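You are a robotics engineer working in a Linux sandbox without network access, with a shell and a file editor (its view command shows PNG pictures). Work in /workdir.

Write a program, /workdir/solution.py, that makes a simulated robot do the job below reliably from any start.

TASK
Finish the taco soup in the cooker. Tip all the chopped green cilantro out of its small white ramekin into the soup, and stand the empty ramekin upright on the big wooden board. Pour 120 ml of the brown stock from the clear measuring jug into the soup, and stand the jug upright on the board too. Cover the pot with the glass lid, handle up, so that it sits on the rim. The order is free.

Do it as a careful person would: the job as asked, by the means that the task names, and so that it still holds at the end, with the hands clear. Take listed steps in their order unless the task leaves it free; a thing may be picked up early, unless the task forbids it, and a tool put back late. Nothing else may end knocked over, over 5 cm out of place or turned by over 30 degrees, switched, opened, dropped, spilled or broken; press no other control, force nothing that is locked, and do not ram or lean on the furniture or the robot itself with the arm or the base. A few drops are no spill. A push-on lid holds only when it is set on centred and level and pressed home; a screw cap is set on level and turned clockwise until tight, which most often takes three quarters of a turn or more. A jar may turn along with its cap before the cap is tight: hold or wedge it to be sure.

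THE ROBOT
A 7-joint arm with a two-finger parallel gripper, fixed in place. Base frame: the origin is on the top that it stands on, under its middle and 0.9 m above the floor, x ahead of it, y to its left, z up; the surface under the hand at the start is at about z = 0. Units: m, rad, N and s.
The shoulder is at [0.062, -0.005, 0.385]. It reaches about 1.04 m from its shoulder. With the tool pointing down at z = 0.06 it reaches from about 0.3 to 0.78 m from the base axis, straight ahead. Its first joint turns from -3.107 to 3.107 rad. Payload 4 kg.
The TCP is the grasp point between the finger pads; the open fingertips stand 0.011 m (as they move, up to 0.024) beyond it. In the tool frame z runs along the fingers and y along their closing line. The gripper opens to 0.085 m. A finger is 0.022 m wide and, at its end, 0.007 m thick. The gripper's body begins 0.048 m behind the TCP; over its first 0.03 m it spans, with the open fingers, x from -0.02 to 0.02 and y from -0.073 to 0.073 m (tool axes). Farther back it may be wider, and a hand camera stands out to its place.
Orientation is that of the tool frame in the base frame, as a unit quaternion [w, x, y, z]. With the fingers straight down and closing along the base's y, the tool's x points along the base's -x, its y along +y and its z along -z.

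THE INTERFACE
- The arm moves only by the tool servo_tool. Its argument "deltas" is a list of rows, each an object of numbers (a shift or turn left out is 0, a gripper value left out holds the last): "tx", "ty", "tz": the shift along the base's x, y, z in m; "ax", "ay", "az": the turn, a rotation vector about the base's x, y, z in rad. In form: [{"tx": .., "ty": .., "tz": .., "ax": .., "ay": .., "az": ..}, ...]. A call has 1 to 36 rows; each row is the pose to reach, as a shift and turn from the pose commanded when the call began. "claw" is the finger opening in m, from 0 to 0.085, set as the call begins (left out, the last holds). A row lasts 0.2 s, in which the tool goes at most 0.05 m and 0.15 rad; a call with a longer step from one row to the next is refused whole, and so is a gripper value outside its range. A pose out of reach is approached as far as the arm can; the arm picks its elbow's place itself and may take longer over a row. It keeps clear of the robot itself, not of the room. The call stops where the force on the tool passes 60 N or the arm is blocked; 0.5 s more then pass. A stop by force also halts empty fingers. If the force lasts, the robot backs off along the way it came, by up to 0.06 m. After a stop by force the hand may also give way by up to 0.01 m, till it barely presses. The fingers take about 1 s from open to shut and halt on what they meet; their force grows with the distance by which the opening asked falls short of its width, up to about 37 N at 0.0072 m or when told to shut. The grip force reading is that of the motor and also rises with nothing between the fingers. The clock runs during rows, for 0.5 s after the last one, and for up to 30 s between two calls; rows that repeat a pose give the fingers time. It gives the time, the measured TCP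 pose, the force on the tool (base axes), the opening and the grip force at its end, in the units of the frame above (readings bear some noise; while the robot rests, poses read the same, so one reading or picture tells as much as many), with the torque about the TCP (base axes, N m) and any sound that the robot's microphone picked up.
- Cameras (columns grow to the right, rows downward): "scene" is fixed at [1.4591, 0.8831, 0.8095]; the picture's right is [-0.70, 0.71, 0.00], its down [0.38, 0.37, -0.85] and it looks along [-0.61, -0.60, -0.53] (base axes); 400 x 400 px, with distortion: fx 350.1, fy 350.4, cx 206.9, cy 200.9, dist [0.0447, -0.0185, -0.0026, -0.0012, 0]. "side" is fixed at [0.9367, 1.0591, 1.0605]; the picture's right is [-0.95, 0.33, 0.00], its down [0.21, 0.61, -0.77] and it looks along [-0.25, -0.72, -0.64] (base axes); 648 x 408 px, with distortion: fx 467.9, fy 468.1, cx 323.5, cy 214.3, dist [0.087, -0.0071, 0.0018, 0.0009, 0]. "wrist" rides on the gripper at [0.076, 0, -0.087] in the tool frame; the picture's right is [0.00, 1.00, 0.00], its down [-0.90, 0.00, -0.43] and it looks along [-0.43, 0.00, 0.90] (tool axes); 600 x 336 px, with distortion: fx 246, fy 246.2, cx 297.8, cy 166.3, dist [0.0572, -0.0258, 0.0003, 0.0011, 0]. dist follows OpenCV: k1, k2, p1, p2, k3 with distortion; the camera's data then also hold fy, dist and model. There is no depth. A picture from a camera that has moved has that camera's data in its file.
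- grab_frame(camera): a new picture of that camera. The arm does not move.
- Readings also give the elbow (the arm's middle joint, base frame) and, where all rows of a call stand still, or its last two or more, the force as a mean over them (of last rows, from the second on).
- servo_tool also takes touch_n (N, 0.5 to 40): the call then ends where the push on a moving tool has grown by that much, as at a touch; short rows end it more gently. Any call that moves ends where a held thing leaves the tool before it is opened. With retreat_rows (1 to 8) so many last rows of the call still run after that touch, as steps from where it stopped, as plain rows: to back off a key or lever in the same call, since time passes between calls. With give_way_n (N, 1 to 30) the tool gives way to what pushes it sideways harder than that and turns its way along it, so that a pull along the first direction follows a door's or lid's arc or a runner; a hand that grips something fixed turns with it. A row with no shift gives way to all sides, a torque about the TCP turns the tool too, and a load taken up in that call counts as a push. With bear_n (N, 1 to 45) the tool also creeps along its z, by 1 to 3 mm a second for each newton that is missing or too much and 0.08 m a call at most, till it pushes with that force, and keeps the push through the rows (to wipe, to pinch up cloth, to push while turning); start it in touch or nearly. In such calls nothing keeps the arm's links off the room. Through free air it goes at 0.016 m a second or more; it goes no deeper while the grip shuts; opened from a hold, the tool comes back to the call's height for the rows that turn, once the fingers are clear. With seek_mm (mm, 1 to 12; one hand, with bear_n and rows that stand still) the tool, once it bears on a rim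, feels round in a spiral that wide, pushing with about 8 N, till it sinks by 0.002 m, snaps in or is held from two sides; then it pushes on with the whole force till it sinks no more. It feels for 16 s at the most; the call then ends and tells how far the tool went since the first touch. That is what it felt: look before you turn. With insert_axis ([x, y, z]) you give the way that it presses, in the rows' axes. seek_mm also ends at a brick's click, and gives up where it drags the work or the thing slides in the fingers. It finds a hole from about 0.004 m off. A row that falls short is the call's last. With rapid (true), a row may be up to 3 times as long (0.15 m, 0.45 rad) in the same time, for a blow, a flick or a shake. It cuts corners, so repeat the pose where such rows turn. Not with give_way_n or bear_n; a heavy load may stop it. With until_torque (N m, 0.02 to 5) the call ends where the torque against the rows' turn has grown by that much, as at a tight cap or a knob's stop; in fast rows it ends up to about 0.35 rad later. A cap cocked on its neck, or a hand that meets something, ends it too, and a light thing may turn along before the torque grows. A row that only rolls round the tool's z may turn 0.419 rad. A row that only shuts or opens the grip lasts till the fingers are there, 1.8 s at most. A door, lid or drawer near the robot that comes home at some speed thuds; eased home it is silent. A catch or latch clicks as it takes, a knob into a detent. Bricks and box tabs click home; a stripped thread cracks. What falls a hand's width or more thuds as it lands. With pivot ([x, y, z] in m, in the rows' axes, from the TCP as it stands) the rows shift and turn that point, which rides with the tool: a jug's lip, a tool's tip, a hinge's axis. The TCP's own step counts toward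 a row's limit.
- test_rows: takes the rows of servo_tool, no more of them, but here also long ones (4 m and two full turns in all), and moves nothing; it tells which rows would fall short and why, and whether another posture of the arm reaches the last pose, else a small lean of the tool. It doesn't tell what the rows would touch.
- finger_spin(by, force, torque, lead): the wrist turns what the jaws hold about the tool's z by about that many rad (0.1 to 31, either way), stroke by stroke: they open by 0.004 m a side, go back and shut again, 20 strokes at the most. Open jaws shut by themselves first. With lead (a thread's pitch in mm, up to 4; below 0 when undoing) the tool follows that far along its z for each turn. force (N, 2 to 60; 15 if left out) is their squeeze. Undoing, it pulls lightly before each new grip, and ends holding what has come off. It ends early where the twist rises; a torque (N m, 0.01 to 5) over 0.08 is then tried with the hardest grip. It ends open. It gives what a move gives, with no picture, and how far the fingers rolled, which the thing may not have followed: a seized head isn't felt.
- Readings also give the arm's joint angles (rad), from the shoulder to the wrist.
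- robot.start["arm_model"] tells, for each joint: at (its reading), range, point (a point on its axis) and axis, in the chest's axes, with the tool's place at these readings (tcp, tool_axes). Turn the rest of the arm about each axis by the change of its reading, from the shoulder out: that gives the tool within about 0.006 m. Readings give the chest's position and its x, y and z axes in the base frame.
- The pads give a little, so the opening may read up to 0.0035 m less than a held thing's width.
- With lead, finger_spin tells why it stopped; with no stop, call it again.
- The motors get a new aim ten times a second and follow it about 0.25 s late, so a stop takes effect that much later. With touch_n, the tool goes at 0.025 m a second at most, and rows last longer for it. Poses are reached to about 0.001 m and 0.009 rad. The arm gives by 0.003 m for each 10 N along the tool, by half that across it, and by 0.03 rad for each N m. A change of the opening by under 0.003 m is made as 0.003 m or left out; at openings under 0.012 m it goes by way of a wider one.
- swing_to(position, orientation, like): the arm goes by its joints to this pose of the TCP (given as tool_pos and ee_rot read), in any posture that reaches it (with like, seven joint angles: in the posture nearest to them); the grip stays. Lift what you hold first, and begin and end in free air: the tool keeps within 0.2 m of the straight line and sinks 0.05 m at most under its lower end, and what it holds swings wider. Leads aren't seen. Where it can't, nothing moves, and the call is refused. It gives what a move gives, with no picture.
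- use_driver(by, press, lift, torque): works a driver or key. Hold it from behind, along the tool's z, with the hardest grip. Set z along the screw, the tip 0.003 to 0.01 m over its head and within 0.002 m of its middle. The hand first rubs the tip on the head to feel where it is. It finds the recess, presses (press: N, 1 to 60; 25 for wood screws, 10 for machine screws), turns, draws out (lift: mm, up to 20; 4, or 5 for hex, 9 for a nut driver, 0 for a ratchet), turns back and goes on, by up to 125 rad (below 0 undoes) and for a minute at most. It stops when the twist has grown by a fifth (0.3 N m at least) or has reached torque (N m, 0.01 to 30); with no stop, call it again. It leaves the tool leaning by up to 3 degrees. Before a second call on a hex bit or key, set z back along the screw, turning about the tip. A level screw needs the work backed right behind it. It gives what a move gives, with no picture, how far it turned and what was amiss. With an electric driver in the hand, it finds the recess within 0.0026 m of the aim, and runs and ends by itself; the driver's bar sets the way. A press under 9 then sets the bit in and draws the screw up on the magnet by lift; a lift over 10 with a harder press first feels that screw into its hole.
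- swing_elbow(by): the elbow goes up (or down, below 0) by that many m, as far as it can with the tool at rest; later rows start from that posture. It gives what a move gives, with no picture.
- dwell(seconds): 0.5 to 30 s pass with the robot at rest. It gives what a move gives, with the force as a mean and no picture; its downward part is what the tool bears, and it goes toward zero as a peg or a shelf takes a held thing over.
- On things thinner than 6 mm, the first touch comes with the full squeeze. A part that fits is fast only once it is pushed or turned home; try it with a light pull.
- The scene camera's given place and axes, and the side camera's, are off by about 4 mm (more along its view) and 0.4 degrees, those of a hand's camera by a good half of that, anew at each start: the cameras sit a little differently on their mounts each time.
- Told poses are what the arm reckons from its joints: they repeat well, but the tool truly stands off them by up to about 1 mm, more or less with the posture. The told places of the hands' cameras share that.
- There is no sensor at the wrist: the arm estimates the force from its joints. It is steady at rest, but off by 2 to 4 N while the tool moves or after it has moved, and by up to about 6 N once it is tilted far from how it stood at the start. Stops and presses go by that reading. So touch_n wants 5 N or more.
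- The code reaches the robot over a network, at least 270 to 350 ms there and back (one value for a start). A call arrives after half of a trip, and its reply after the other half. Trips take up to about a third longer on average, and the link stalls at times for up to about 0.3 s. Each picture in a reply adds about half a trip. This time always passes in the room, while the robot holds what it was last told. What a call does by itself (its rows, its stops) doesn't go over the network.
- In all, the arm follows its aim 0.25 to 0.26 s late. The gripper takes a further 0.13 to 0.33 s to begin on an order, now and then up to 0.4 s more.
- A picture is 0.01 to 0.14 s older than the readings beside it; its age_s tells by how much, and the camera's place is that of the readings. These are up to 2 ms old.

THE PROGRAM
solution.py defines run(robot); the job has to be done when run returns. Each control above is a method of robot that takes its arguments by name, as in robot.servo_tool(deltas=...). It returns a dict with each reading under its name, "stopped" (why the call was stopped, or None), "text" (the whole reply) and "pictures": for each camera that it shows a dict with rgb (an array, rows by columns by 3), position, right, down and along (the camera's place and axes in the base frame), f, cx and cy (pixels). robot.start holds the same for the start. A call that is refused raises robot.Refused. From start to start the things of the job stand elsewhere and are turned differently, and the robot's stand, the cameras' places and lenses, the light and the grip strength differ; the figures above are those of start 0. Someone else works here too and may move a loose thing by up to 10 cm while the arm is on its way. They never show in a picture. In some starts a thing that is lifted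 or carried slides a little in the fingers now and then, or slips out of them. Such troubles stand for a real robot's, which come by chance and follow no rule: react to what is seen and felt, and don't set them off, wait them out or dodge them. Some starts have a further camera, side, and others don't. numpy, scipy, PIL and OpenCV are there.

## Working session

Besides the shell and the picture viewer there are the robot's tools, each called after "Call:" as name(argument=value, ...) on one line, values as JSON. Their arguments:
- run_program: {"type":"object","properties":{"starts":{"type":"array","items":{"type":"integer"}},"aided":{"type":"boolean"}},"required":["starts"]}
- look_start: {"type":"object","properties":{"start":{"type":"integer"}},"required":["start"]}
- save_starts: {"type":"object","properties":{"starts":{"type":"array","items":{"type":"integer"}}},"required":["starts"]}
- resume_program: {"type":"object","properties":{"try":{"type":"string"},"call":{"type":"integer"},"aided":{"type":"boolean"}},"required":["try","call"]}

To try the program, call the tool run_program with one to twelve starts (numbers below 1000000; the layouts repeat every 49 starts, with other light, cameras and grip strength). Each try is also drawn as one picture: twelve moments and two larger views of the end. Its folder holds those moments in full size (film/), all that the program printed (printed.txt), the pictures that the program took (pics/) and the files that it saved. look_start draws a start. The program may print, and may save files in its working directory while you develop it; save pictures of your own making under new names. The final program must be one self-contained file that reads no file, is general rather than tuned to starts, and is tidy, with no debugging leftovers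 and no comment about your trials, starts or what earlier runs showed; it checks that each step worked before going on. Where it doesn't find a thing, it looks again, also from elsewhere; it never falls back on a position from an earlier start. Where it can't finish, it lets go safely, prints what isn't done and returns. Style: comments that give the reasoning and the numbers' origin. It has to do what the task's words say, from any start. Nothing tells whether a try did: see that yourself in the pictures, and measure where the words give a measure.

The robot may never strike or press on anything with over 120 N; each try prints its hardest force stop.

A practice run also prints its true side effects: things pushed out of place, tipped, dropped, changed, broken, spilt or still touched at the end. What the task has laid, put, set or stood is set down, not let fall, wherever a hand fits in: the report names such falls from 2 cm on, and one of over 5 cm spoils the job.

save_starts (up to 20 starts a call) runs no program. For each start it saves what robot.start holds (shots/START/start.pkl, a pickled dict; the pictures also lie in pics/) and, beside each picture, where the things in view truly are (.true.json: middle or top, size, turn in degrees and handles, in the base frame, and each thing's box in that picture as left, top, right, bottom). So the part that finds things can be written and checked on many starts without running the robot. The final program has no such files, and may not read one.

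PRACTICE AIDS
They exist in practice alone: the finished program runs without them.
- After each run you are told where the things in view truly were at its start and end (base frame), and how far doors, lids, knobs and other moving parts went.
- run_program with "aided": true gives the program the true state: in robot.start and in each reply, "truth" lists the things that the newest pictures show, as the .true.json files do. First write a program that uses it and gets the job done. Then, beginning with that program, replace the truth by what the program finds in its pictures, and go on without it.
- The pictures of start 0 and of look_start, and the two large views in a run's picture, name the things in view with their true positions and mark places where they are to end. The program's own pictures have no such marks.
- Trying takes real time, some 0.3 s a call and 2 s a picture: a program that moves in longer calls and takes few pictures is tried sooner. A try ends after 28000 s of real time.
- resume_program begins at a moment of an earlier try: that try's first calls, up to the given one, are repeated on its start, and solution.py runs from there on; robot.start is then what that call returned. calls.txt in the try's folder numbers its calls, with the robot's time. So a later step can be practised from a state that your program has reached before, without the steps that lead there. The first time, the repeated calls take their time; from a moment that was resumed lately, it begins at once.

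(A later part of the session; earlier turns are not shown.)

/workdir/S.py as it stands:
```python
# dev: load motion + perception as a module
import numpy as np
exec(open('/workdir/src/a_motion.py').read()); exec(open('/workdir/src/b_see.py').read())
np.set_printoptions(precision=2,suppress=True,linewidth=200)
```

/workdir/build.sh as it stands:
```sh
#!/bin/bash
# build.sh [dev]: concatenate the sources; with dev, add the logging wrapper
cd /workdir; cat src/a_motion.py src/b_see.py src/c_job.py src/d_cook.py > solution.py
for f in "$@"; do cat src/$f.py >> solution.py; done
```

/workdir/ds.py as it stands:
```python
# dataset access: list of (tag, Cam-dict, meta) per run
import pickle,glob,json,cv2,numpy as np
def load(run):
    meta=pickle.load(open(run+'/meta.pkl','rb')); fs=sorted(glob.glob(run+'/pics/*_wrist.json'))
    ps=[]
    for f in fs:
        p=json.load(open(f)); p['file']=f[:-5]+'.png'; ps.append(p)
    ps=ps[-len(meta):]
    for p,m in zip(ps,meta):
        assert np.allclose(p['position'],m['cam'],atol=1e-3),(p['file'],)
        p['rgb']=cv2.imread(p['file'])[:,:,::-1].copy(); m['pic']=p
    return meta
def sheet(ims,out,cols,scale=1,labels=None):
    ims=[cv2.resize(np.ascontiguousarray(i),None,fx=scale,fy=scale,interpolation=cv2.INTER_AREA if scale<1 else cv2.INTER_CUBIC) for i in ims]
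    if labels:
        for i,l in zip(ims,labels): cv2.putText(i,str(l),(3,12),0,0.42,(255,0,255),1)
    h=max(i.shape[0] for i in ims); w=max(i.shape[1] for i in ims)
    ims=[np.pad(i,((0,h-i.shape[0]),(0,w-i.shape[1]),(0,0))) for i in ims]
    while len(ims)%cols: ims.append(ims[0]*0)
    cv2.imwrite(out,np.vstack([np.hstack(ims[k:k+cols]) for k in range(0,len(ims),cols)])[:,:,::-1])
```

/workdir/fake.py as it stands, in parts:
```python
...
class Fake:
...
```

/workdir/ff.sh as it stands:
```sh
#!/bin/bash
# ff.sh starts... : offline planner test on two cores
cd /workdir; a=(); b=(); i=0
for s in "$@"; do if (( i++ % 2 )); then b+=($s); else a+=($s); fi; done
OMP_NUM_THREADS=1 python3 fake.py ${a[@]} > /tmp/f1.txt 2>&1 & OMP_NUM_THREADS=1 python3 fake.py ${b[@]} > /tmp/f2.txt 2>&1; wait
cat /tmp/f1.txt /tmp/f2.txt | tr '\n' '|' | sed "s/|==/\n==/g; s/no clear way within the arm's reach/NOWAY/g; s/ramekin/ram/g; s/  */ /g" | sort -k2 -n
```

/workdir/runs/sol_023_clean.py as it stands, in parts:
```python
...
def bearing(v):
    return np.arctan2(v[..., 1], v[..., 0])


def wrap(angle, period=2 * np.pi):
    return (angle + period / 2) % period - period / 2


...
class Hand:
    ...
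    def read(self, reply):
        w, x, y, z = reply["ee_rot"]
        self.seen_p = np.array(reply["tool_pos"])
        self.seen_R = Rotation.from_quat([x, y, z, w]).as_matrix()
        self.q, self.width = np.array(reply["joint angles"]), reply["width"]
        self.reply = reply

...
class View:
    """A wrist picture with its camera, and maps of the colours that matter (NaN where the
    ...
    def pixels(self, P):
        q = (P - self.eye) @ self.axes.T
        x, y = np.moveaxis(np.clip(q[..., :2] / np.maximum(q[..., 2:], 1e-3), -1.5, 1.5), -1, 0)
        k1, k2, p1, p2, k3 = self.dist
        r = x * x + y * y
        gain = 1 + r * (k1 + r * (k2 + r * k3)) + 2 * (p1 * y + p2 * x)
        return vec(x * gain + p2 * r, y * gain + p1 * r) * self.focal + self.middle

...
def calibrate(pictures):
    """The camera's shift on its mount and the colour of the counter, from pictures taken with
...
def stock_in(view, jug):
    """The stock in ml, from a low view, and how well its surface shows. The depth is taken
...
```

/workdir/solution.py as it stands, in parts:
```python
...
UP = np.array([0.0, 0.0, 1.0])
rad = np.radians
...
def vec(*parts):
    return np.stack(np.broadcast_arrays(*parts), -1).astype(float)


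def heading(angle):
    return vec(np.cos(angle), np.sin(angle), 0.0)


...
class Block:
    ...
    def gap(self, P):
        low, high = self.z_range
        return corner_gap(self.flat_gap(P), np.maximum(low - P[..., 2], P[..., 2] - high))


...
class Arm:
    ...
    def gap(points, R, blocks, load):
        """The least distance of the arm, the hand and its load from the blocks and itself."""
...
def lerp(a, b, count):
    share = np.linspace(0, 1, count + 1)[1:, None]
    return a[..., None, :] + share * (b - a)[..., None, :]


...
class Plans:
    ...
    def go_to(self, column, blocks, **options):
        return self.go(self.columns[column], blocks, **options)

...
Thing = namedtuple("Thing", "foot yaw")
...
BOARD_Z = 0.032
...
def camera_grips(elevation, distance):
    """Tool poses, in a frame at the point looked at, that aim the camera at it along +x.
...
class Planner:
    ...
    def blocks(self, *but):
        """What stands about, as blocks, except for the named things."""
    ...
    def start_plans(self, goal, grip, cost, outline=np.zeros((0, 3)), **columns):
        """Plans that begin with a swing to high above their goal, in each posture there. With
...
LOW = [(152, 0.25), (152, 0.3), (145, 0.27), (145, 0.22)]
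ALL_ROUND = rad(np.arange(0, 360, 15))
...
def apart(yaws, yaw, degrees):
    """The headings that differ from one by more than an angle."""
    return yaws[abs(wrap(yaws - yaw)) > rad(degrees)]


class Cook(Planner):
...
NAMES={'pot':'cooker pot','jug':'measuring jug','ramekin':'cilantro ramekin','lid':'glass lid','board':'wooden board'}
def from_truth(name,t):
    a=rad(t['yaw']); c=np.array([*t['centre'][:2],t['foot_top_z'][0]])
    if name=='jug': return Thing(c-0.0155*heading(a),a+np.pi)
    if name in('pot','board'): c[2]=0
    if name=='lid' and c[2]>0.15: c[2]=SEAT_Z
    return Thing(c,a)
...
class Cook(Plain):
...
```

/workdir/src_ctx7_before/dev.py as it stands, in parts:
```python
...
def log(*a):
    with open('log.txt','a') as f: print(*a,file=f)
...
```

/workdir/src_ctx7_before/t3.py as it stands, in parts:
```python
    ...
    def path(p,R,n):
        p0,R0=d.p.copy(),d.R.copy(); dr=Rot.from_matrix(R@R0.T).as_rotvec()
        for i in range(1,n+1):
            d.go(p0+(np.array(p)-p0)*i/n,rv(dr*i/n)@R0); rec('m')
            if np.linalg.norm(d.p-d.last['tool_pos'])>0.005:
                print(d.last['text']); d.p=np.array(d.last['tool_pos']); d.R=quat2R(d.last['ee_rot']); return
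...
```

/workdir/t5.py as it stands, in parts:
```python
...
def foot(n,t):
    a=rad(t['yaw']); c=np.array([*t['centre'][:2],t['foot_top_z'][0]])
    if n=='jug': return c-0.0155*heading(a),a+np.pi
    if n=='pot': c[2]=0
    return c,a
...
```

Call:
run_program(starts=[4019,4020,4021,4023,4025,4026,4028,4032,4038,4041,4042], aided=true)

```text
start 4019: the program ran to its end; ended at 326 s after 112 calls; force stops 0; side effects: spilled 96 ml or g; something was spilt; picture: runs/024_start4019/film.png
truly, at the start (base frame, m): cilantro ramekin middle [0.769, 0.263, 0.023], turned 20.0 degrees; cooker pot middle [0.6, 0.5, 0.14], turned 0.0 degrees; wooden board middle [0.123, 0.393, 0.016], turned 3.0 degrees; measuring jug middle [0.533, -0.038, 0.073], turned -124.0 degrees; glass lid middle [0.9, 0.02, 0.04], turned 0.0 degrees; cooker pot rim top [0.6, 0.5, 0.193], turned 0.0 degrees
truly, at the end (base frame, m): cilantro ramekin middle [0.769, 0.263, 0.023], turned 20.0 degrees; cooker pot middle [0.6, 0.5, 0.14], turned 0.0 degrees; wooden board middle [0.123, 0.393, 0.016], turned 3.0 degrees; measuring jug middle [0.239, 0.508, 0.105], turned -168.0 degrees; glass lid middle [0.9, 0.02, 0.04], turned 0.0 degrees; cooker pot rim top [0.6, 0.5, 0.193], turned 0.0 degrees; fluted teaspoon middle [0.339, 0.346, 0.038], turned 69.0 degrees; cilantro leaf middle [0.141, 0.349, 0.037], turned 7.0 degrees
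truly, parts that move: cooker dial turns from 0 (shut) to 180 (open) degrees: 180 at the start, 180 to 180 on the way, 180 at the end; cilantro stem turns from -100 (shut) to 100 (open) degrees: -0.3 at the start, -0.3 to -0.3 on the way, -0.3 at the end; cilantro stem tip turns from -100 (shut) to 100 (open) degrees: -0.3 at the start, -0.5 to -0.3 on the way, -0.3 at the end; cilantro stem tip turns from -100 (shut) to 100 (open) degrees: -0 at the start, -0 to -0 on the way, -0 at the end; cilantro stem tip turns from -100 (shut) to 100 (open) degrees: -0.5 at the start, -0.5 to -0.5 on the way, -0.5 at the end
Poured about 116 ml of stock, by the level in the jug

start 4020: the program ran to its end; ended at 455 s after 160 calls; force stops 0; side effects: spilled 113 ml or g; something was spilt; picture: runs/024_start4020/film.png
truly, at the start (base frame, m): cilantro ramekin middle [0.619, 0.123, 0.023], turned 95.0 degrees; cooker pot middle [0.55, -0.15, 0.14], turned 180.0 degrees; wooden board middle [1.027, -0.044, 0.016], turned -177.0 degrees; measuring jug middle [0.875, 0.362, 0.073], turned -49.0 degrees; glass lid middle [0.112, 0.347, 0.04], turned 166.0 degrees; cooker pot rim top [0.55, -0.15, 0.193], turned 180.0 degrees
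truly, at the end (base frame, m): cilantro ramekin middle [0.619, 0.123, 0.023], turned 95.0 degrees; cooker pot middle [0.55, -0.15, 0.14], turned 180.0 degrees; wooden board middle [1.027, -0.044, 0.016], turned -177.0 degrees; measuring jug middle [0.902, -0.123, 0.106], turned -37.0 degrees; glass lid middle [0.112, 0.347, 0.04], turned 166.0 degrees; cooker pot rim top [0.55, -0.15, 0.193], turned 180.0 degrees; fluted teaspoon middle [0.811, 0.004, 0.038], turned -111.0 degrees; cilantro leaf middle [0.949, 0.079, 0.039], turned -135.0 degrees; cilantro leaf middle [0.984, 0.028, 0.034], turned 176.0 degrees
truly, parts that move: cilantro stem turns from -100 (shut) to 100 (open) degrees: -2 at the start, -2 to -2 on the way, -2 at the end; cilantro stem tip turns from -100 (shut) to 100 (open) degrees: -0.9 at the start, -0.9 to -0.9 on the way, -0.9 at the end; cilantro stem tip turns from -100 (shut) to 100 (open) degrees: -0.3 at the start, -0.3 to -0.3 on the way, -0.3 at the end; cilantro stem tip turns from -100 (shut) to 100 (open) degrees: -0.9 at the start, -0.9 to -0.3 on the way, -0.3 at the end; cooker dial turns from 0 (shut) to 180 (open) degrees: 180 at the start, 180 to 180 on the way, 180 at the end; thermometer needle turns from -115 (shut) to 115 (open) degrees: -3.3 at the start, -3.4 to -3.3 on the way, -3.4 at the end
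Poured about 110 ml of stock, by the level in the jug

start 4021: the program ran to its end; ended at 340 s after 112 calls; force stops 0; side effects: spilled 173 ml or g; something was spilt; picture: runs/024_start4021/film.png
truly, at the start (base frame, m): cilantro ramekin middle [0.539, 0.241, 0.023], turned -32.0 degrees; cooker pot middle [0.6, 0.5, 0.14], turned 0.0 degrees; wooden board middle [0.123, 0.393, 0.016], turned 3.0 degrees; measuring jug middle [0.329, -0.064, 0.073], turned 86.0 degrees; glass lid middle [0.973, -0.038, 0.04], turned 4.0 degrees; cooker pot rim top [0.6, 0.5, 0.193], turned 0.0 degrees
truly, at the end (base frame, m): cilantro ramekin middle [0.539, 0.241, 0.023], turned -32.0 degrees; cooker pot middle [0.6, 0.5, 0.14], turned 0.0 degrees; wooden board middle [0.123, 0.393, 0.016], turned 3.0 degrees; measuring jug middle [0.26, 0.522, 0.105], turned 55.0 degrees; glass lid middle [0.973, -0.038, 0.04], turned 4.0 degrees; cooker pot rim top [0.6, 0.5, 0.193], turned 0.0 degrees; fluted teaspoon middle [0.339, 0.346, 0.038], turned 69.0 degrees
truly, parts that move: cilantro stem tip turns from -100 (shut) to 100 (open) degrees: -0.9 at the start, -0.9 to -0 on the way, -0.3 at the end; cilantro stem turns from -100 (shut) to 100 (open) degrees: -2 at the start, -2 to -0.3 on the way, -0.3 at the end; cooker dial turns from 0 (shut) to 180 (open) degrees: 180 at the start, 180 to 180 on the way, 180 at the end; cilantro stem tip turns from -100 (shut) to 100 (open) degrees: -0 at the start, -0 to -0 on the way, -0 at the end; cilantro stem tip turns from -100 (shut) to 100 (open) degrees: -0.5 at the start, -0.5 to -0.5 on the way, -0.5 at the end
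Poured about 118 ml of stock, by the level in the jug

start 4023: the program ran to its end; ended at 337 s after 112 calls; force stops 0; side effects: spilled 101 ml or g; something was spilt; picture: runs/024_start4023/film.png
truly, at the start (base frame, m): cilantro ramekin middle [0.582, 0.189, 0.023], turned 80.0 degrees; cooker pot middle [0.55, 0.5, 0.14], turned 0.0 degrees; wooden board middle [0.073, 0.393, 0.016], turned 3.0 degrees; measuring jug middle [0.541, -0.054, 0.073], turned -13.0 degrees; glass lid middle [0.943, 0.002, 0.04], turned 24.0 degrees; cooker pot rim top [0.55, 0.5, 0.193], turned 0.0 degrees; fluted teaspoon middle [0.289, 0.346, 0.038], turned 69.0 degrees; cooker dial middle [0.517, 0.319, 0.082], turned to 180.0 degrees (shut 0.0, open 180.0)
truly, at the end (base frame, m): cilantro ramekin middle [0.582, 0.189, 0.023], turned 80.0 degrees; cooker pot middle [0.55, 0.5, 0.14], turned 0.0 degrees; wooden board middle [0.073, 0.393, 0.016], turned 3.0 degrees; measuring jug middle [0.198, 0.54, 0.105], turned 41.0 degrees; glass lid middle [0.943, 0.002, 0.04], turned 24.0 degrees; cooker pot rim top [0.55, 0.5, 0.193], turned 0.0 degrees; fluted teaspoon middle [0.289, 0.346, 0.038], turned 69.0 degrees; cilantro leaf middle [0.091, 0.349, 0.037], turned 7.0 degrees
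truly, parts that move: cooker dial turns from 0 (shut) to 180 (open) degrees: 180 at the start, 180 to 180 on the way, 180 at the end; cilantro stem turns from -100 (shut) to 100 (open) degrees: -0.3 at the start, -0.3 to -0.3 on the way, -0.3 at the end; cilantro stem tip turns from -100 (shut) to 100 (open) degrees: -0.3 at the start, -0.5 to -0 on the way, -0 at the end; cilantro stem tip turns from -100 (shut) to 100 (open) degrees: -0.5 at the start, -0.5 to -0.5 on the way, -0.5 at the end; cilantro stem tip turns from -100 (shut) to 100 (open) degrees: -0 at the start, -0 to -0 on the way, -0 at the end
Poured about 114 ml of stock, by the level in the jug

start 4025: the program ran to its end; ended at 338 s after 116 calls; force stops 0; side effects: spilled 162 ml or g; something was spilt; picture: runs/024_start4025/film.png
truly, at the start (base frame, m): cilantro ramekin middle [0.477, 0.174, 0.023], turned -61.0 degrees; cooker pot middle [0.5, 0.5, 0.14], turned 0.0 degrees; wooden board middle [0.023, 0.393, 0.016], turned 3.0 degrees; measuring jug middle [0.335, -0.082, 0.073], turned -173.0 degrees; glass lid middle [0.983, -0.022, 0.04], turned 13.0 degrees; cooker pot rim top [0.5, 0.5, 0.193], turned 0.0 degrees
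truly, at the end (base frame, m): cilantro ramekin middle [0.477, 0.174, 0.023], turned -61.0 degrees; cooker pot middle [0.5, 0.5, 0.14], turned 0.0 degrees; wooden board middle [0.023, 0.393, 0.016], turned 3.0 degrees; measuring jug middle [0.146, 0.541, 0.105], turned 163.0 degrees; glass lid middle [0.983, -0.022, 0.04], turned 13.0 degrees; cooker pot rim top [0.5, 0.5, 0.193], turned 0.0 degrees; fluted teaspoon middle [0.239, 0.346, 0.038], turned 69.0 degrees
truly, parts that move: cooker dial turns from 0 (shut) to 180 (open) degrees: 180 at the start, 180 to 180 on the way, 180 at the end; cilantro stem tip turns from -100 (shut) to 100 (open) degrees: -0.5 at the start, -0.5 to -0.5 on the way, -0.5 at the end; cilantro stem tip turns from -100 (shut) to 100 (open) degrees: -0 at the start, -0 to -0 on the way, -0 at the end; cilantro stem tip turns from -100 (shut) to 100 (open) degrees: -0 at the start, -0.5 to -0 on the way, -0.5 at the end
Poured about 124 ml of stock, by the level in the jug

start 4026: the program ran to its end; ended at 347 s after 112 calls; force stops 0; side effects: spilled 141 ml or g; something was spilt; picture: runs/024_start4026/film.png
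truly, at the start (base frame, m): cilantro ramekin middle [0.714, 0.246, 0.023], turned -119.0 degrees; cooker pot middle [0.6, 0.5, 0.14], turned 0.0 degrees; wooden board middle [0.123, 0.393, 0.016], turned 3.0 degrees; measuring jug middle [0.588, -0.035, 0.073], turned -161.0 degrees; glass lid middle [0.969, -0.022, 0.04], turned 89.0 degrees; cooker pot rim top [0.6, 0.5, 0.193], turned 0.0 degrees
truly, at the end (base frame, m): cilantro ramekin middle [0.714, 0.246, 0.023], turned -119.0 degrees; cooker pot middle [0.6, 0.5, 0.14], turned 0.0 degrees; wooden board middle [0.123, 0.393, 0.016], turned 3.0 degrees; measuring jug middle [0.237, 0.483, 0.105], turned -166.0 degrees; glass lid middle [0.969, -0.022, 0.04], turned 89.0 degrees; cooker pot rim top [0.6, 0.5, 0.193], turned 0.0 degrees; fluted teaspoon middle [0.339, 0.346, 0.038], turned 69.0 degrees; cilantro leaf middle [0.141, 0.349, 0.037], turned 7.0 degrees; cilantro leaf middle [0.166, 0.321, 0.034], turned -4.0 degrees; cilantro leaf middle [0.136, 0.347, 0.034], turned 56.0 degrees; cilantro leaf middle [0.201, 0.271, 0.039], turned 45.0 degrees; cilantro leaf middle [0.157, 0.282, 0.044], turned 38.0 degrees; cilantro leaf middle [0.128, 0.306, 0.04], turned 53.0 degrees; cilantro leaf middle [0.107, 0.37, 0.034], turned 65.0 degrees; cilantro leaf middle [0.19, 0.277, 0.033], turned 50.0 degrees
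truly, parts that move: cooker dial turns from 0 (shut) to 180 (open) degrees: 180 at the start, 180 to 180 on the way, 180 at the end; cilantro stem turns from -100 (shut) to 100 (open) degrees: -0.3 at the start, -0.3 to -0.3 on the way, -0.3 at the end; cilantro stem tip turns from -100 (shut) to 100 (open) degrees: -0.3 at the start, -0.5 to -0.3 on the way, -0.3 at the end; cilantro stem tip turns from -100 (shut) to 100 (open) degrees: -0 at the start, -0 to -0 on the way, -0 at the end; cilantro stem tip turns from -100 (shut) to 100 (open) degrees: -0.5 at the start, -0.5 to -0.5 on the way, -0.5 at the end
Poured about 117 ml of stock, by the level in the jug

start 4028: the program ran to its end; ended at 337 s after 112 calls; force stops 0; side effects: spilled 175 ml or g; something was spilt; picture: runs/024_start4028/film.png
truly, at the start (base frame, m): cilantro ramekin middle [0.682, 0.238, 0.023], turned 172.0 degrees; cooker pot middle [0.6, 0.5, 0.14], turned 0.0 degrees; wooden board middle [0.123, 0.393, 0.016], turned 3.0 degrees; measuring jug middle [0.646, -0.03, 0.073], turned 78.0 degrees; glass lid middle [0.918, -0.01, 0.04], turned 6.0 degrees; cooker pot rim top [0.6, 0.5, 0.193], turned 0.0 degrees
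truly, at the end (base frame, m): cilantro ramekin middle [0.682, 0.238, 0.023], turned 172.0 degrees; cooker pot middle [0.6, 0.5, 0.14], turned 0.0 degrees; wooden board middle [0.123, 0.393, 0.016], turned 3.0 degrees; measuring jug middle [0.265, 0.524, 0.105], turned 44.0 degrees; glass lid middle [0.918, -0.01, 0.04], turned 6.0 degrees; cooker pot rim top [0.6, 0.5, 0.193], turned 0.0 degrees; fluted teaspoon middle [0.339, 0.346, 0.038], turned 69.0 degrees; cilantro leaf middle [0.141, 0.349, 0.037], turned 7.0 degrees; cilantro leaf middle [0.166, 0.321, 0.034], turned -4.0 degrees; cilantro leaf middle [0.136, 0.347, 0.034], turned 56.0 degrees
truly, parts that move: cooker dial turns from 0 (shut) to 180 (open) degrees: 180 at the start, 180 to 180 on the way, 180 at the end; cilantro stem turns from -100 (shut) to 100 (open) degrees: -0.3 at the start, -0.3 to -0.3 on the way, -0.3 at the end; cilantro stem tip turns from -100 (shut) to 100 (open) degrees: -0.3 at the start, -0.5 to -0 on the way, -0.3 at the end; cilantro stem tip turns from -100 (shut) to 100 (open) degrees: -0 at the start, -0 to -0 on the way, -0 at the end; cilantro stem tip turns from -100 (shut) to 100 (open) degrees: -0.5 at the start, -0.5 to -0.5 on the way, -0.5 at the end
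Poured about 116 ml of stock, by the level in the jug

start 4032: the program ran to its end; ended at 346 s after 120 calls; force stops 0; side effects: spilled 164 ml or g; something was spilt; picture: runs/024_start4032/film.png
truly, at the start (base frame, m): cilantro ramekin middle [0.609, 0.195, 0.023], turned 48.0 degrees; cooker pot middle [0.55, 0.5, 0.14], turned 0.0 degrees; wooden board middle [0.073, 0.393, 0.016], turned 3.0 degrees; measuring jug middle [0.495, -0.024, 0.073], turned -15.0 degrees; glass lid middle [0.907, -0.009, 0.04], turned 99.0 degrees; cooker pot rim top [0.55, 0.5, 0.193], turned 0.0 degrees
truly, at the end (base frame, m): cilantro ramekin middle [0.609, 0.195, 0.023], turned 48.0 degrees; cooker pot middle [0.55, 0.5, 0.14], turned 0.0 degrees; wooden board middle [0.073, 0.393, 0.016], turned 3.0 degrees; measuring jug middle [0.172, 0.544, 0.105], turned 46.0 degrees; glass lid middle [0.907, -0.009, 0.04], turned 99.0 degrees; cooker pot rim top [0.55, 0.5, 0.193], turned 0.0 degrees; fluted teaspoon middle [0.289, 0.346, 0.038], turned 69.0 degrees
truly, parts that move: cooker dial turns from 0 (shut) to 180 (open) degrees: 180 at the start, 180 to 180 on the way, 180 at the end; cilantro stem tip turns from -100 (shut) to 100 (open) degrees: -0.9 at the start, -0.9 to -0 on the way, -0 at the end; cilantro stem turns from -100 (shut) to 100 (open) degrees: -0.3 at the start, -0.3 to -0.3 on the way, -0.3 at the end; cilantro stem tip turns from -100 (shut) to 100 (open) degrees: -0.5 at the start, -0.5 to -0.5 on the way, -0.5 at the end; cilantro stem tip turns from -100 (shut) to 100 (open) degrees: -0 at the start, -0 to -0 on the way, -0 at the end
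Poured about 124 ml of stock, by the level in the jug

start 4038: the program ran to its end; ended at 322 s after 104 calls; force stops 0; side effects: spilled 170 ml or g; something was spilt; picture: runs/024_start4038/film.png
truly, at the start (base frame, m): cilantro ramekin middle [0.638, 0.152, 0.023], turned -130.0 degrees; cooker pot middle [0.55, -0.15, 0.14], turned 180.0 degrees; wooden board middle [1.027, -0.044, 0.016], turned -177.0 degrees; measuring jug middle [0.778, 0.39, 0.073], turned -160.0 degrees; glass lid middle [0.193, 0.341, 0.04], turned -86.0 degrees; cooker pot rim top [0.55, -0.15, 0.193], turned 180.0 degrees; cooker dial middle [0.583, 0.031, 0.082], turned to 180.0 degrees (shut 0.0, open 180.0)
truly, at the end (base frame, m): cilantro ramekin middle [0.638, 0.152, 0.023], turned -130.0 degrees; cooker pot middle [0.55, -0.15, 0.14], turned 180.0 degrees; wooden board middle [1.027, -0.044, 0.016], turned -177.0 degrees; measuring jug middle [0.884, -0.025, 0.105], turned 161.0 degrees; glass lid middle [0.193, 0.341, 0.04], turned -86.0 degrees; cooker pot rim top [0.55, -0.15, 0.193], turned 180.0 degrees; fluted teaspoon middle [0.811, 0.004, 0.038], turned -111.0 degrees; cilantro leaf middle [0.949, 0.079, 0.039], turned -135.0 degrees; cilantro leaf middle [0.934, 0.11, 0.038], turned 161.0 degrees; cilantro leaf middle [0.942, 0.102, 0.034], turned 167.0 degrees; cilantro leaf middle [0.96, 0.073, 0.033], turned -130.0 degrees; cilantro leaf middle [0.993, 0.068, 0.044], turned -142.0 degrees; cilantro leaf middle [0.962, 0.112, 0.038], turned -111.0 degrees; cilantro leaf middle [0.936, 0.134, 0.036], turned -176.0 degrees; cilantro leaf middle [0.984, 0.028, 0.034], turned 176.0 degrees; cilantro leaf middle [0.968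, 0.121, 0.042], turned 108.0 degrees
truly, parts that move: cooker dial turns from 0 (shut) to 180 (open) degrees: 180 at the start, 180 to 180 on the way, 180 at the end; cilantro stem tip turns from -100 (shut) to 100 (open) degrees: -0.9 at the start, -0.9 to -0.3 on the way, -0.4 at the end; cilantro stem turns from -100 (shut) to 100 (open) degrees: -2 at the start, -2 to -2 on the way, -2 at the end
Poured about 111 ml of stock, by the level in the jug

start 4041: the program ran to its end; ended at 326 s after 115 calls; force stops 0; side effects: spilled 150 ml or g; something was spilt; picture: runs/024_start4041/film.png
truly, at the start (base frame, m): cilantro ramekin middle [0.608, 0.168, 0.023], turned 85.0 degrees; cooker pot middle [0.5, 0.5, 0.14], turned 0.0 degrees; wooden board middle [0.023, 0.393, 0.016], turned 3.0 degrees; measuring jug middle [0.324, -0.027, 0.073], turned 142.0 degrees; glass lid middle [0.96, -0.009, 0.04], turned 102.0 degrees; cooker pot rim top [0.5, 0.5, 0.193], turned 0.0 degrees; fluted teaspoon middle [0.239, 0.346, 0.038], turned 69.0 degrees; cilantro leaf middle [0.041, 0.349, 0.037], turned 7.0 degrees; cilantro leaf middle [0.066, 0.321, 0.034], turned -4.0 degrees; cilantro leaf middle [0.036, 0.347, 0.034], turned 56.0 degrees; cilantro leaf middle [0.057, 0.282, 0.044], turned 38.0 degrees; cilantro leaf middle [0.101, 0.271, 0.039], turned 45.0 degrees; cilantro leaf middle [0.007, 0.37, 0.034], turned 65.0 degrees; cilantro leaf middle [0.028, 0.306, 0.04], turned 53.0 degrees; cilantro leaf middle [0.09, 0.277, 0.033], turned 50.0 degrees; cilantro leaf middle [0.055, 0.278, 0.04], turned -7.0 degrees
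truly, at the end (base frame, m): cilantro ramekin middle [0.608, 0.168, 0.023], turned 85.0 degrees; cooker pot middle [0.5, 0.5, 0.14], turned 0.0 degrees; wooden board middle [0.023, 0.393, 0.016], turned 3.0 degrees; measuring jug middle [0.119, 0.506, 0.105], turned -68.0 degrees; glass lid middle [0.96, -0.009, 0.04], turned 102.0 degrees; cooker pot rim top [0.5, 0.5, 0.193], turned 0.0 degrees
truly, parts that move: cooker dial turns from 0 (shut) to 180 (open) degrees: 180 at the start, 180 to 180 on the way, 180 at the end; cilantro stem tip turns from -100 (shut) to 100 (open) degrees: -0.3 at the start, -0.5 to -0.3 on the way, -0.5 at the end; cilantro stem turns from -100 (shut) to 100 (open) degrees: -0.6 at the start, -0.6 to 0.2 on the way, 0.2 at the end; cilantro stem turns from -100 (shut) to 100 (open) degrees: 0.2 at the start, 0.2 to 0.2 on the way, 0.2 at the end; cilantro stem turns from -100 (shut) to 100 (open) degrees: -0.6 at the start, -0.6 to -0.6 on the way, -0.6 at the end
Poured about 116 ml of stock, by the level in the jug

start 4042: the program ran to its end; ended at 449 s after 160 calls; force stops 0; side effects: spilled 116 ml or g; something was spilt; picture: runs/024_start4042/film.png
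truly, at the start (base frame, m): cilantro ramekin middle [0.328, 0.078, 0.023], turned -5.0 degrees; cooker pot middle [0.55, -0.15, 0.14], turned 180.0 degrees; wooden board middle [1.027, -0.044, 0.016], turned -177.0 degrees; measuring jug middle [0.908, 0.358, 0.073], turned -128.0 degrees; glass lid middle [0.141, 0.362, 0.04], turned -13.0 degrees; cooker pot rim top [0.55, -0.15, 0.193], turned 180.0 degrees
truly, at the end (base frame, m): cilantro ramekin middle [0.328, 0.078, 0.023], turned -5.0 degrees; cooker pot middle [0.55, -0.15, 0.14], turned 180.0 degrees; wooden board middle [1.027, -0.044, 0.016], turned -177.0 degrees; measuring jug middle [0.803, 0.12, 0.106], turned 166.0 degrees; glass lid middle [0.141, 0.362, 0.04], turned -13.0 degrees; cooker pot rim top [0.55, -0.15, 0.193], turned 180.0 degrees; cooker dial middle [0.583, 0.031, 0.082], turned to 180.0 degrees (shut 0.0, open 180.0); fluted teaspoon middle [0.811, 0.004, 0.038], turned -111.0 degrees
truly, parts that move: cilantro stem tip turns from -100 (shut) to 100 (open) degrees: -0.9 at the start, -0.9 to -0.3 on the way, -0.3 at the end; cilantro stem turns from -100 (shut) to 100 (open) degrees: -2 at the start, -2 to -2 on the way, -2 at the end; cilantro stem tip turns from -100 (shut) to 100 (open) degrees: -0.9 at the start, -0.9 to -0.9 on the way, -0.9 at the end; cilantro stem tip turns from -100 (shut) to 100 (open) degrees: 0.2 at the start, 0.2 to 0.2 on the way, 0.2 at the end; cilantro stem tip turns from -100 (shut) to 100 (open) degrees: -0.3 at the start, -0.3 to -0.3 on the way, -0.3 at the end; cooker dial turns from 0 (shut) to 180 (open) degrees: 180 at the start, 180 to 180 on the way, 180 at the end; thermometer needle turns from -115 (shut) to 115 (open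) degrees: -3.3 at the start, -3.4 to -3.3 on the way, -3.4 at the end
Not done as asked, having poured about 103 ml of stock, by the level in the jug
```

```bash
cd /workdir && ./build.sh; python3 - <<'E'
import re
T={4019:96,4020:113,4021:173,4023:101,4025:162,4026:141,4028:175,4032:164,4038:170,4041:150,4042:116}
import numpy as np
for s,t in T.items():
    L=open(f'runs/024_start{s}/log.txt').read().split('\n')
    i=[k for k,l in enumerate(L) if l.startswith('POUR')][0]
    M=[(k,l) for k,l in enumerate(L) if l.startswith('MEASURE')]
    pre=[l for k,l in M if k<i][-1]; post=[l for k,l in M if k>i][0]
    g=[l for l in L[:i] if l.startswith('grip jug')][-1]
    f=lambda l:[float(x) for x in re.findall(r'\d+',l)]
    v0=np.median(f(pre)); 
    tl=[l for l in L[i:i+5] if 'hand' in l][-2:]
    print(s,L[i],'V0',f(pre),'aim',v0-120,'TRUE',t,'d %+d'%(t-(v0-120)),'post',f(post),g[9:40],'|',tl[0][10:75] if tl else '')
E
```

```text
4019 POUR 79.2 V0 [209.0, 211.0, 211.0] aim 91.0 TRUE 96 d +5 post [93.0, 98.0, 95.0] lean 22 around 178 lip 110 shif | w0.0053 [ 2. -6. -4.] tilt 77 hand 79.1 z [0.214, 0.432] F [-1.8,
4020 POUR 77.9 V0 [229.0, 228.0, 227.0] aim 108.0 TRUE 113 d +5 post [111.0, 119.0, 119.0] lean 30 around -178 lip 130 shi | w0.0057 [1. 0. 1.] tilt 76 hand 77.8 z [0.209, 0.438] F [-1.8, 0.
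4021 POUR 73.9 V0 [291.0, 292.0, 293.0] aim 172.0 TRUE 173 d +1 post [169.0, 174.0, 180.0] lean 22 around 178 lip -90 shif | w0.0060 [ 1. -1.  1.] tilt 72 hand 73.9 z [0.256, 0.416] F [-0.5,
4023 POUR 78.5 V0 [219.0, 220.0, 221.0] aim 100.0 TRUE 101 d +1 post [98.0, 106.0, 107.0] lean 13 around 179 lip -90 shif | w0.0055 [ 1. -3. -1.] tilt 77 hand 78.4 z [0.254, 0.408] F [-0.4,
4025 POUR 74.1 V0 [287.0, 289.0, 286.0] aim 167.0 TRUE 162 d -5 post [159.0, 163.0, 166.0] lean 13 around 179 lip 130 shif | w0.0048 [-0. -0.  0.] tilt 73 hand 74.2 z [0.208, 0.447] F [-2.4,
4026 POUR 75.9 V0 [259.0, 255.0, 261.0] aim 139.0 TRUE 141 d +2 post [141.0, 145.0, 142.0] lean 22 around 178 lip 110 shif | w0.0061 [ 0. -1.  1.] tilt 74 hand 75.8 z [0.224, 0.435] F [1.1, 
4028 POUR 73.7 V0 [294.0, 296.0, 295.0] aim 175.0 TRUE 175 d +0 post [169.0, 178.0, 178.0] lean 22 around 178 lip -130 shi | w0.0048 [-1. -1.  1.] tilt 72 hand 73.7 z [0.21, 0.447] F [-1.0, 
4032 POUR 74.5 V0 [284.0, 271.0, 280.0, 282.0, 283.0] aim 162.0 TRUE 164 d +2 post [157.0, 160.0, 157.0] lean 22 around 178 lip -50 shif | w0.0055 [ 1. -1.  0.] tilt 73 hand 74.1 z [0.225, 0.464] F [-2.6,
4038 POUR 73.7 V0 [294.0, 295.0, 296.0] aim 175.0 TRUE 170 d -5 post [185.0] lean 22 around 178 lip 50 shift | w0.0051 [ 1. -3. -1.] tilt 72 hand 73.6 z [0.226, 0.463] F [0.2, 
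4041 POUR 75.3 V0 [268.0, 268.0, 265.0] aim 148.0 TRUE 150 d +2 post [155.0, 152.0, 152.0] lean 13 around 179 lip -110 shi | w0.0048 [ 1. -0. -0.] tilt 74 hand 75.3 z [0.233, 0.43] F [-2.1, 
4042 POUR 78.0 V0 [233.0, 227.0, 223.0] aim 107.0 TRUE 116 d +9 post [126.0, 125.0, 121.0] lean 13 around 179 lip 70 shift | w0.0044 [  4.  -4. -16.] tilt 76 hand 78.1 z [0.237, 0.425] F [-0
```

```bash
cd /workdir && cat fs.sh; cat fake.py | head -90; sed -n 108,135p runs/023_start4019/calls.txt | tr '\n' ';'
```

```text
#!/bin/bash
./ff.sh "$@" | sed -E 's/grip (ram|jug|lid) lean ([0-9]+) around (-?[0-9]+) lip (-?[0-9]+)/\1 \2\/\3/g; s/down [a-z]+ \[[^]]*\] r ([0-9.]+) ease/r\1 e/g; s/POUR [0-9.]+\|//; s/ calls.*//; s/ robot [0-9]+//' | cut -c1-420
# offline kinematic stand-in for the robot
import pickle,json,glob,sys,time,numpy as np,runpy,cv2
from scipy.spatial.transform import Rotation as Rot
TEX=cv2.imread('/workdir/v/tex.png')[...,::-1].copy()
class Fake:
    fake=True
    class Refused(Exception): pass
    def __init__(s,n,M):
        s.M=M; s.start=pickle.load(open(f'/workdir/shots/{n}/start.pkl','rb')); T={}
        for f in glob.glob(f'/workdir/shots/{n}/pics/*.true.json'):
            for t in json.load(open(f))['things']: T[t['name']]=t
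        s.start['truth']=list(T.values()); s.T=T
        s.arm=M['Arm'](s.start); s.q=np.array(s.start['joint angles'])[None]; s.w=0.085; s.t=0; s.worst=9; s.pics=0; s.calls=0
    def pose(s):
        P,_,R=s.arm.forward(s.q); return P[0,7],R[0]
    def rep(s):
        p,R=s.pose(); x,y,z,w=Rot.from_matrix(R).as_quat(); s.calls+=1
        return {'tool_pos':p,'ee_rot':[w,x,y,z],'joint angles':s.q[0],'width':s.w,'stopped':None,'time':s.t,'text':'','wrist_force':[0,0,0]}
    def servo_tool(s,deltas,claw=None,**k):
        assert 1<=len(deltas)<=36,len(deltas)
        p,R=s.pose(); lp,lR=p,R
        for d in deltas:
            v=np.array([d.get(a,0) for a in('tx','ty','tz','ax','ay','az')]); pp,RR=p+v[:3],Rot.from_rotvec(v[3:]).as_matrix()@R
            assert np.linalg.norm(pp-lp)<0.05 and Rot.from_matrix(RR@lR.T).magnitude()<0.15
            lp,lR=pp,RR
            for i in range(3): s.q=np.clip(s.arm.step(s.q,pp[None],RR[None],1e-4),s.arm.low,s.arm.high)
            s.worst=min(s.worst,np.minimum(s.q-s.arm.low,s.arm.high-s.q).min())
        s.t+=0.2*len(deltas)+0.8
        if claw is not None: s.w=max(claw,0.01)
        if k.get('touch_n')==8: return {**s.rep(),'stopped':'touch'}
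        return s.rep()
    def swing_to(s,position,orientation,like):
        s.q=np.array(like)[None]; s.t+=5; return s.rep()
    def dwell(s,seconds): s.t+=seconds; return s.rep()
    def grab_frame(s,camera):
        M=s.M; p,R=s.pose(); A=(R@M['CAMERA_R']).T; s.pics+=1
        pic=dict(s.start['pictures']['wrist']); pic.update(position=p+R@M['CAMERA_P'],right=A[0],down=A[1],along=A[2])
        v,u=np.mgrid[:336,:600]; d=np.stack([(u-pic['cx'])/pic['f'],(v-pic['cy'])/pic['f'],np.ones(u.shape)],-1); d[...,:2]/=1+0.04*(d[...,:2]**2).sum(-1,keepdims=True); d=d@A
        P=pic['position']+d*((0.032-pic['position'][2])/np.minimum(d[...,2:],-1e-3)); b=s.T['wooden board']
        rgb=np.full((336,600,3),200,np.uint8); rgb[M['Block'](b['centre'],np.radians(b['yaw']),M['BOARD'][:2],0,None).flat_gap(P)<0]=0
        L=((P-b['centre'])@M['spin'](np.radians(b['yaw']))*1000+300).astype(np.float32); tex=cv2.remap(TEX,L[...,1],L[...,0],cv2.INTER_LINEAR); rgb=np.where(rgb==0,tex,rgb)
        pic['rgb']=rgb; return {'pictures':{'wrist':pic}}
def patch(M,r):
    cook=[]; init=M['Cook'].__init__
    def spyinit(c,robot): init(c,robot); cook.append(c)
    M['Cook'].__init__=spyinit
    M['calibrate']=lambda p:(np.zeros(3),np.ones(3))
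    M['matches']=lambda n,*a:iter([M['from_truth'](n,r.T[M['NAMES'][n]])])
    M['search']=M['recognise']=lambda n,v,t:(t,0.9)
    M['cilantro_in']=lambda v,t:0 if cook[0].tips else 3700
    M['stock_in']=lambda v,t:(V0-120*bool(cook[0].tilts),0.9)
V0=215
if __name__=='__main__':
    import os,io,traceback
    src=open('/workdir/solution.py').read(); os.makedirs(f'/tmp/fk{os.getpid()}',exist_ok=True); os.chdir(f'/tmp/fk{os.getpid()}')
    for n in map(int,sys.argv[1:]):
        M={}; exec(compile(src,'solution.py','exec'),M)
        r=Fake(n,M); patch(M,r); t0=time.time(); print('==',n); open('log.txt','w')
        try: M['run'](r)
        except Exception as e: print('FAIL',repr(e),[(x.name,x.lineno) for x in traceback.extract_tb(e.__traceback__)][1:])
        print(open('log.txt').read().strip().split('\n',1)[1])
        print('   cpu %.1f robot %.0f worst %.2f calls %d pics %d'%(time.time()-t0,r.t,r.worst,r.calls,r.pics))
108 304.4 s servo_tool;109 306.9 s servo_tool;110 307.2 s grab_frame;111 310.4 s servo_tool;112 313.7 s swing_to;113 314.8 s servo_tool;114 315.1 s grab_frame;115 316.7 s servo_tool;116 319.9 s swing_to;117 322.5 s servo_tool;118 322.8 s grab_frame;119 326.7 s servo_tool;120 329.4 s swing_to;121 330.4 s servo_tool;122 330.7 s grab_frame;123 332.1 s servo_tool;124 336.2 s swing_to;125 337.2 s servo_tool;126 337.6 s grab_frame;127 339.2 s servo_tool;128 342.6 s swing_to;129 345.8 s servo_tool;130 346.2 s grab_frame;131 349.7 s servo_tool;132 353.4 s servo_tool;133 356.0 s servo_tool;134 359.6 s servo_tool;135 361.6 s servo_tool;
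```

```bash
cd /workdir && cat > t80.py <<'E'
# which low views of the jug are possible, over many jug places on the board
import sys,os,numpy as np,time
import fake
src=open('/workdir/solution.py').read(); os.makedirs('/tmp/fk80',exist_ok=True); os.chdir('/tmp/fk80')
M={}; exec(compile(src,'solution.py','exec'),M); globals().update({k:v for k,v in M.items() if not k.startswith('__')})
r=fake.Fake(1,M); c=Cook(r)
for n,k in NAMES.items(): c.things[n]=from_truth(n,r.T[k])
c.things['ramekin']=Thing(np.array([0.207,0.549,BOARD_Z]),0)
jy=rad(-43); jug=c.things['jug']=Thing(np.array([0.064,0.516,BOARD_Z])-0.0155*heading(jy),jy+np.pi)
yaws = apart(ALL_ROUND, jug.yaw + np.pi, 30); print('not handle',np.degrees(yaws).round())
sight = jug.foot + lerp(0.05 * heading(yaws), 0.25 * heading(yaws) + 0.14 * UP, 10)
yaws = yaws[np.min([b.gap(sight) for b in c.blocks("jug")], (0, 2)) > 0.015]; print('sight',np.degrees(yaws).round())
for v in LOW+[(152,0.36),(140,0.25),(28,0.25),(28,0.3),(35,0.27),(35,0.22)]:
    ok=[]
    for y in ALL_ROUND:
        goal=vec(*(jug.foot+0.05*UP),np.array([y]),0.0); g=camera_grips(rad(np.array([v[0]])),np.array([v[1]]))
        try:
            p=c.start_plans(goal,g,np.zeros(1),view=goal)
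            for col in('view','high'): p=p.go_to(col,c.blocks(),loaded=False)
            ok.append('%d(%.1f)'%(round(np.degrees(y)),p.ease.max()))
        except NoWay: pass
    print(v,*ok)
E
./build.sh dev; python3 t80.py; ./build.sh
```

```text
not handle [  0.  15.  30.  45.  60.  75.  90. 105. 120. 135. 150. 165. 180. 195. 210. 225. 240. 255. 270. 285.]
sight [ 30.  45.  60.  75.  90. 105. 120. 135. 150. 165. 180. 195. 210. 225. 240. 255. 270. 285.]
(152, 0.25) 0(0.4) 345(0.0)
(152, 0.3) 0(0.1) 300(0.2) 315(0.9) 330(0.9) 345(1.0)
(145, 0.27) 0(0.5) 15(0.0) 300(0.1) 315(0.1) 330(0.0) 345(0.3)
(145, 0.22)
(152, 0.36) 0(0.0) 300(0.2) 315(1.0) 330(1.0) 345(0.8)
(140, 0.25) 0(0.2) 15(0.1) 180(0.1)
(28, 0.25) 15(0.4) 45(0.2) 135(0.4)
(28, 0.3) 15(0.4) 45(0.4) 60(0.1) 135(1.0)
(35, 0.27) 15(0.5) 45(0.1) 60(0.1) 135(0.7)
(35, 0.22) 15(0.3) 60(0.1)
```

```bash
cd /workdir && python3 - <<'E'
import glob,pickle,numpy as np
from S import *
for f in sorted(glob.glob('runs/*/meta.pkl')):
    try: meta=pickle.load(open(f,'rb'))
    except Exception as e: continue
    out=[]
    for m in meta:
        if not isinstance(m,dict): continue
        if 'level' in str(m.get('tag')) or 'low' in str(m.get('tag')):
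            t=(m.get('truth') or {}); t=t.get('jug') if isinstance(t,dict) else None
            if t is None: continue
            a=rad(t['yaw']); d=np.array(m['cam'])[:2]-np.array(t['centre'][:2])
            rel=np.degrees(wrap(np.arctan2(d[1],d[0])-a))
            if abs(rel)<32: out.append(int(rel))
    if out: print(f,out)
E
python3 - <<'E'
import sys; sys.path.insert(0,'/workdir')
import pickle
m=pickle.load(open('/workdir/runs/014_start1/meta.pkl','rb')); print([x['tag'] for x in m])
E
```

```text
runs/013_start24/meta.pkl [-11]
runs/013_start3/meta.pkl [22, -19]
runs/013_start32/meta.pkl [4]
runs/015_start141/meta.pkl [-27]
runs/024_start4042/meta.pkl [-23]
['survey', 'survey', 'survey', 'survey', 'survey', 'jug', 'lev62', 'lev45', 'lev28', 'board', 'jug', 'last jug', 'over jug', 'tipped jug', 'jug', 'lev62', 'lev45', 'lev28', 'jug', 'last jug']
```

```bash
cd /workdir && python3 - <<'E'
import glob,pickle,numpy as np
from S import *
from ds import load,sheet
def from_truth(t):
    a=rad(t['yaw']); c=np.array([*t['centre'][:2],t['foot_top_z'][0]])
    return Thing(c-0.0155*heading(a),a+np.pi)
ims=[];labs=[]
for run in sorted(glob.glob('runs/01[345]_*')+glob.glob('runs/02[014]_*')):
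    try: meta=pickle.load(open(run+'/meta.pkl','rb'))
    except Exception: continue
    hit=[]
    for i,m in enumerate(meta):
        if m['tag'] in('level','lev28'):
            t=m['truth']['jug'] if 'jug' in m['truth'] else m['truth'].get('measuring jug')
            if t is None: continue
            J=from_truth(t); d=np.array(m['cam'])-J.foot
            rel=np.degrees(wrap(bearing(d)-J.yaw-np.pi))
            if abs(rel)<29: hit.append((i,rel,J))
    if not hit: continue
    meta=load(run); mount=calibrate([m['pic'] for m in meta[:5]])
    for i,rel,J in hit:
        p=meta[i]['pic']; v=View(p,*mount); ml,sh=stock_in(v,J)
        others=['%.0f'%stock_in(View(m['pic'],*mount),J)[0] for m in meta[max(i-2,0):i+3] if m['tag']=='level']
        print(run,i,'rel %.0f'%rel,'z',J.foot[2],'%.0f %.2f'%(ml,sh),others)
        u,w=v.pixels(J.foot+0.03*UP).astype(int); ims.append(np.pad(p['rgb'],((80,80),(80,80),(0,0)))[w+20:w+160,u+10:u+150]); labs.append(run[5:]+' %.0f'%ml)
sheet(ims,'v/h.png',5,1.8,labs)
E
```

```text
runs/014_start1 8 rel 16 z 0.0 281 0.67 []
runs/014_start17 17 rel -4 z 0.032 116 0.63 []
runs/015_start141 50 rel -26 z 0.031 196 0.84 ['207', '200', '196']
runs/024_start4042 30 rel -22 z 0.03 123 0.77 ['128', '127', '123']
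```

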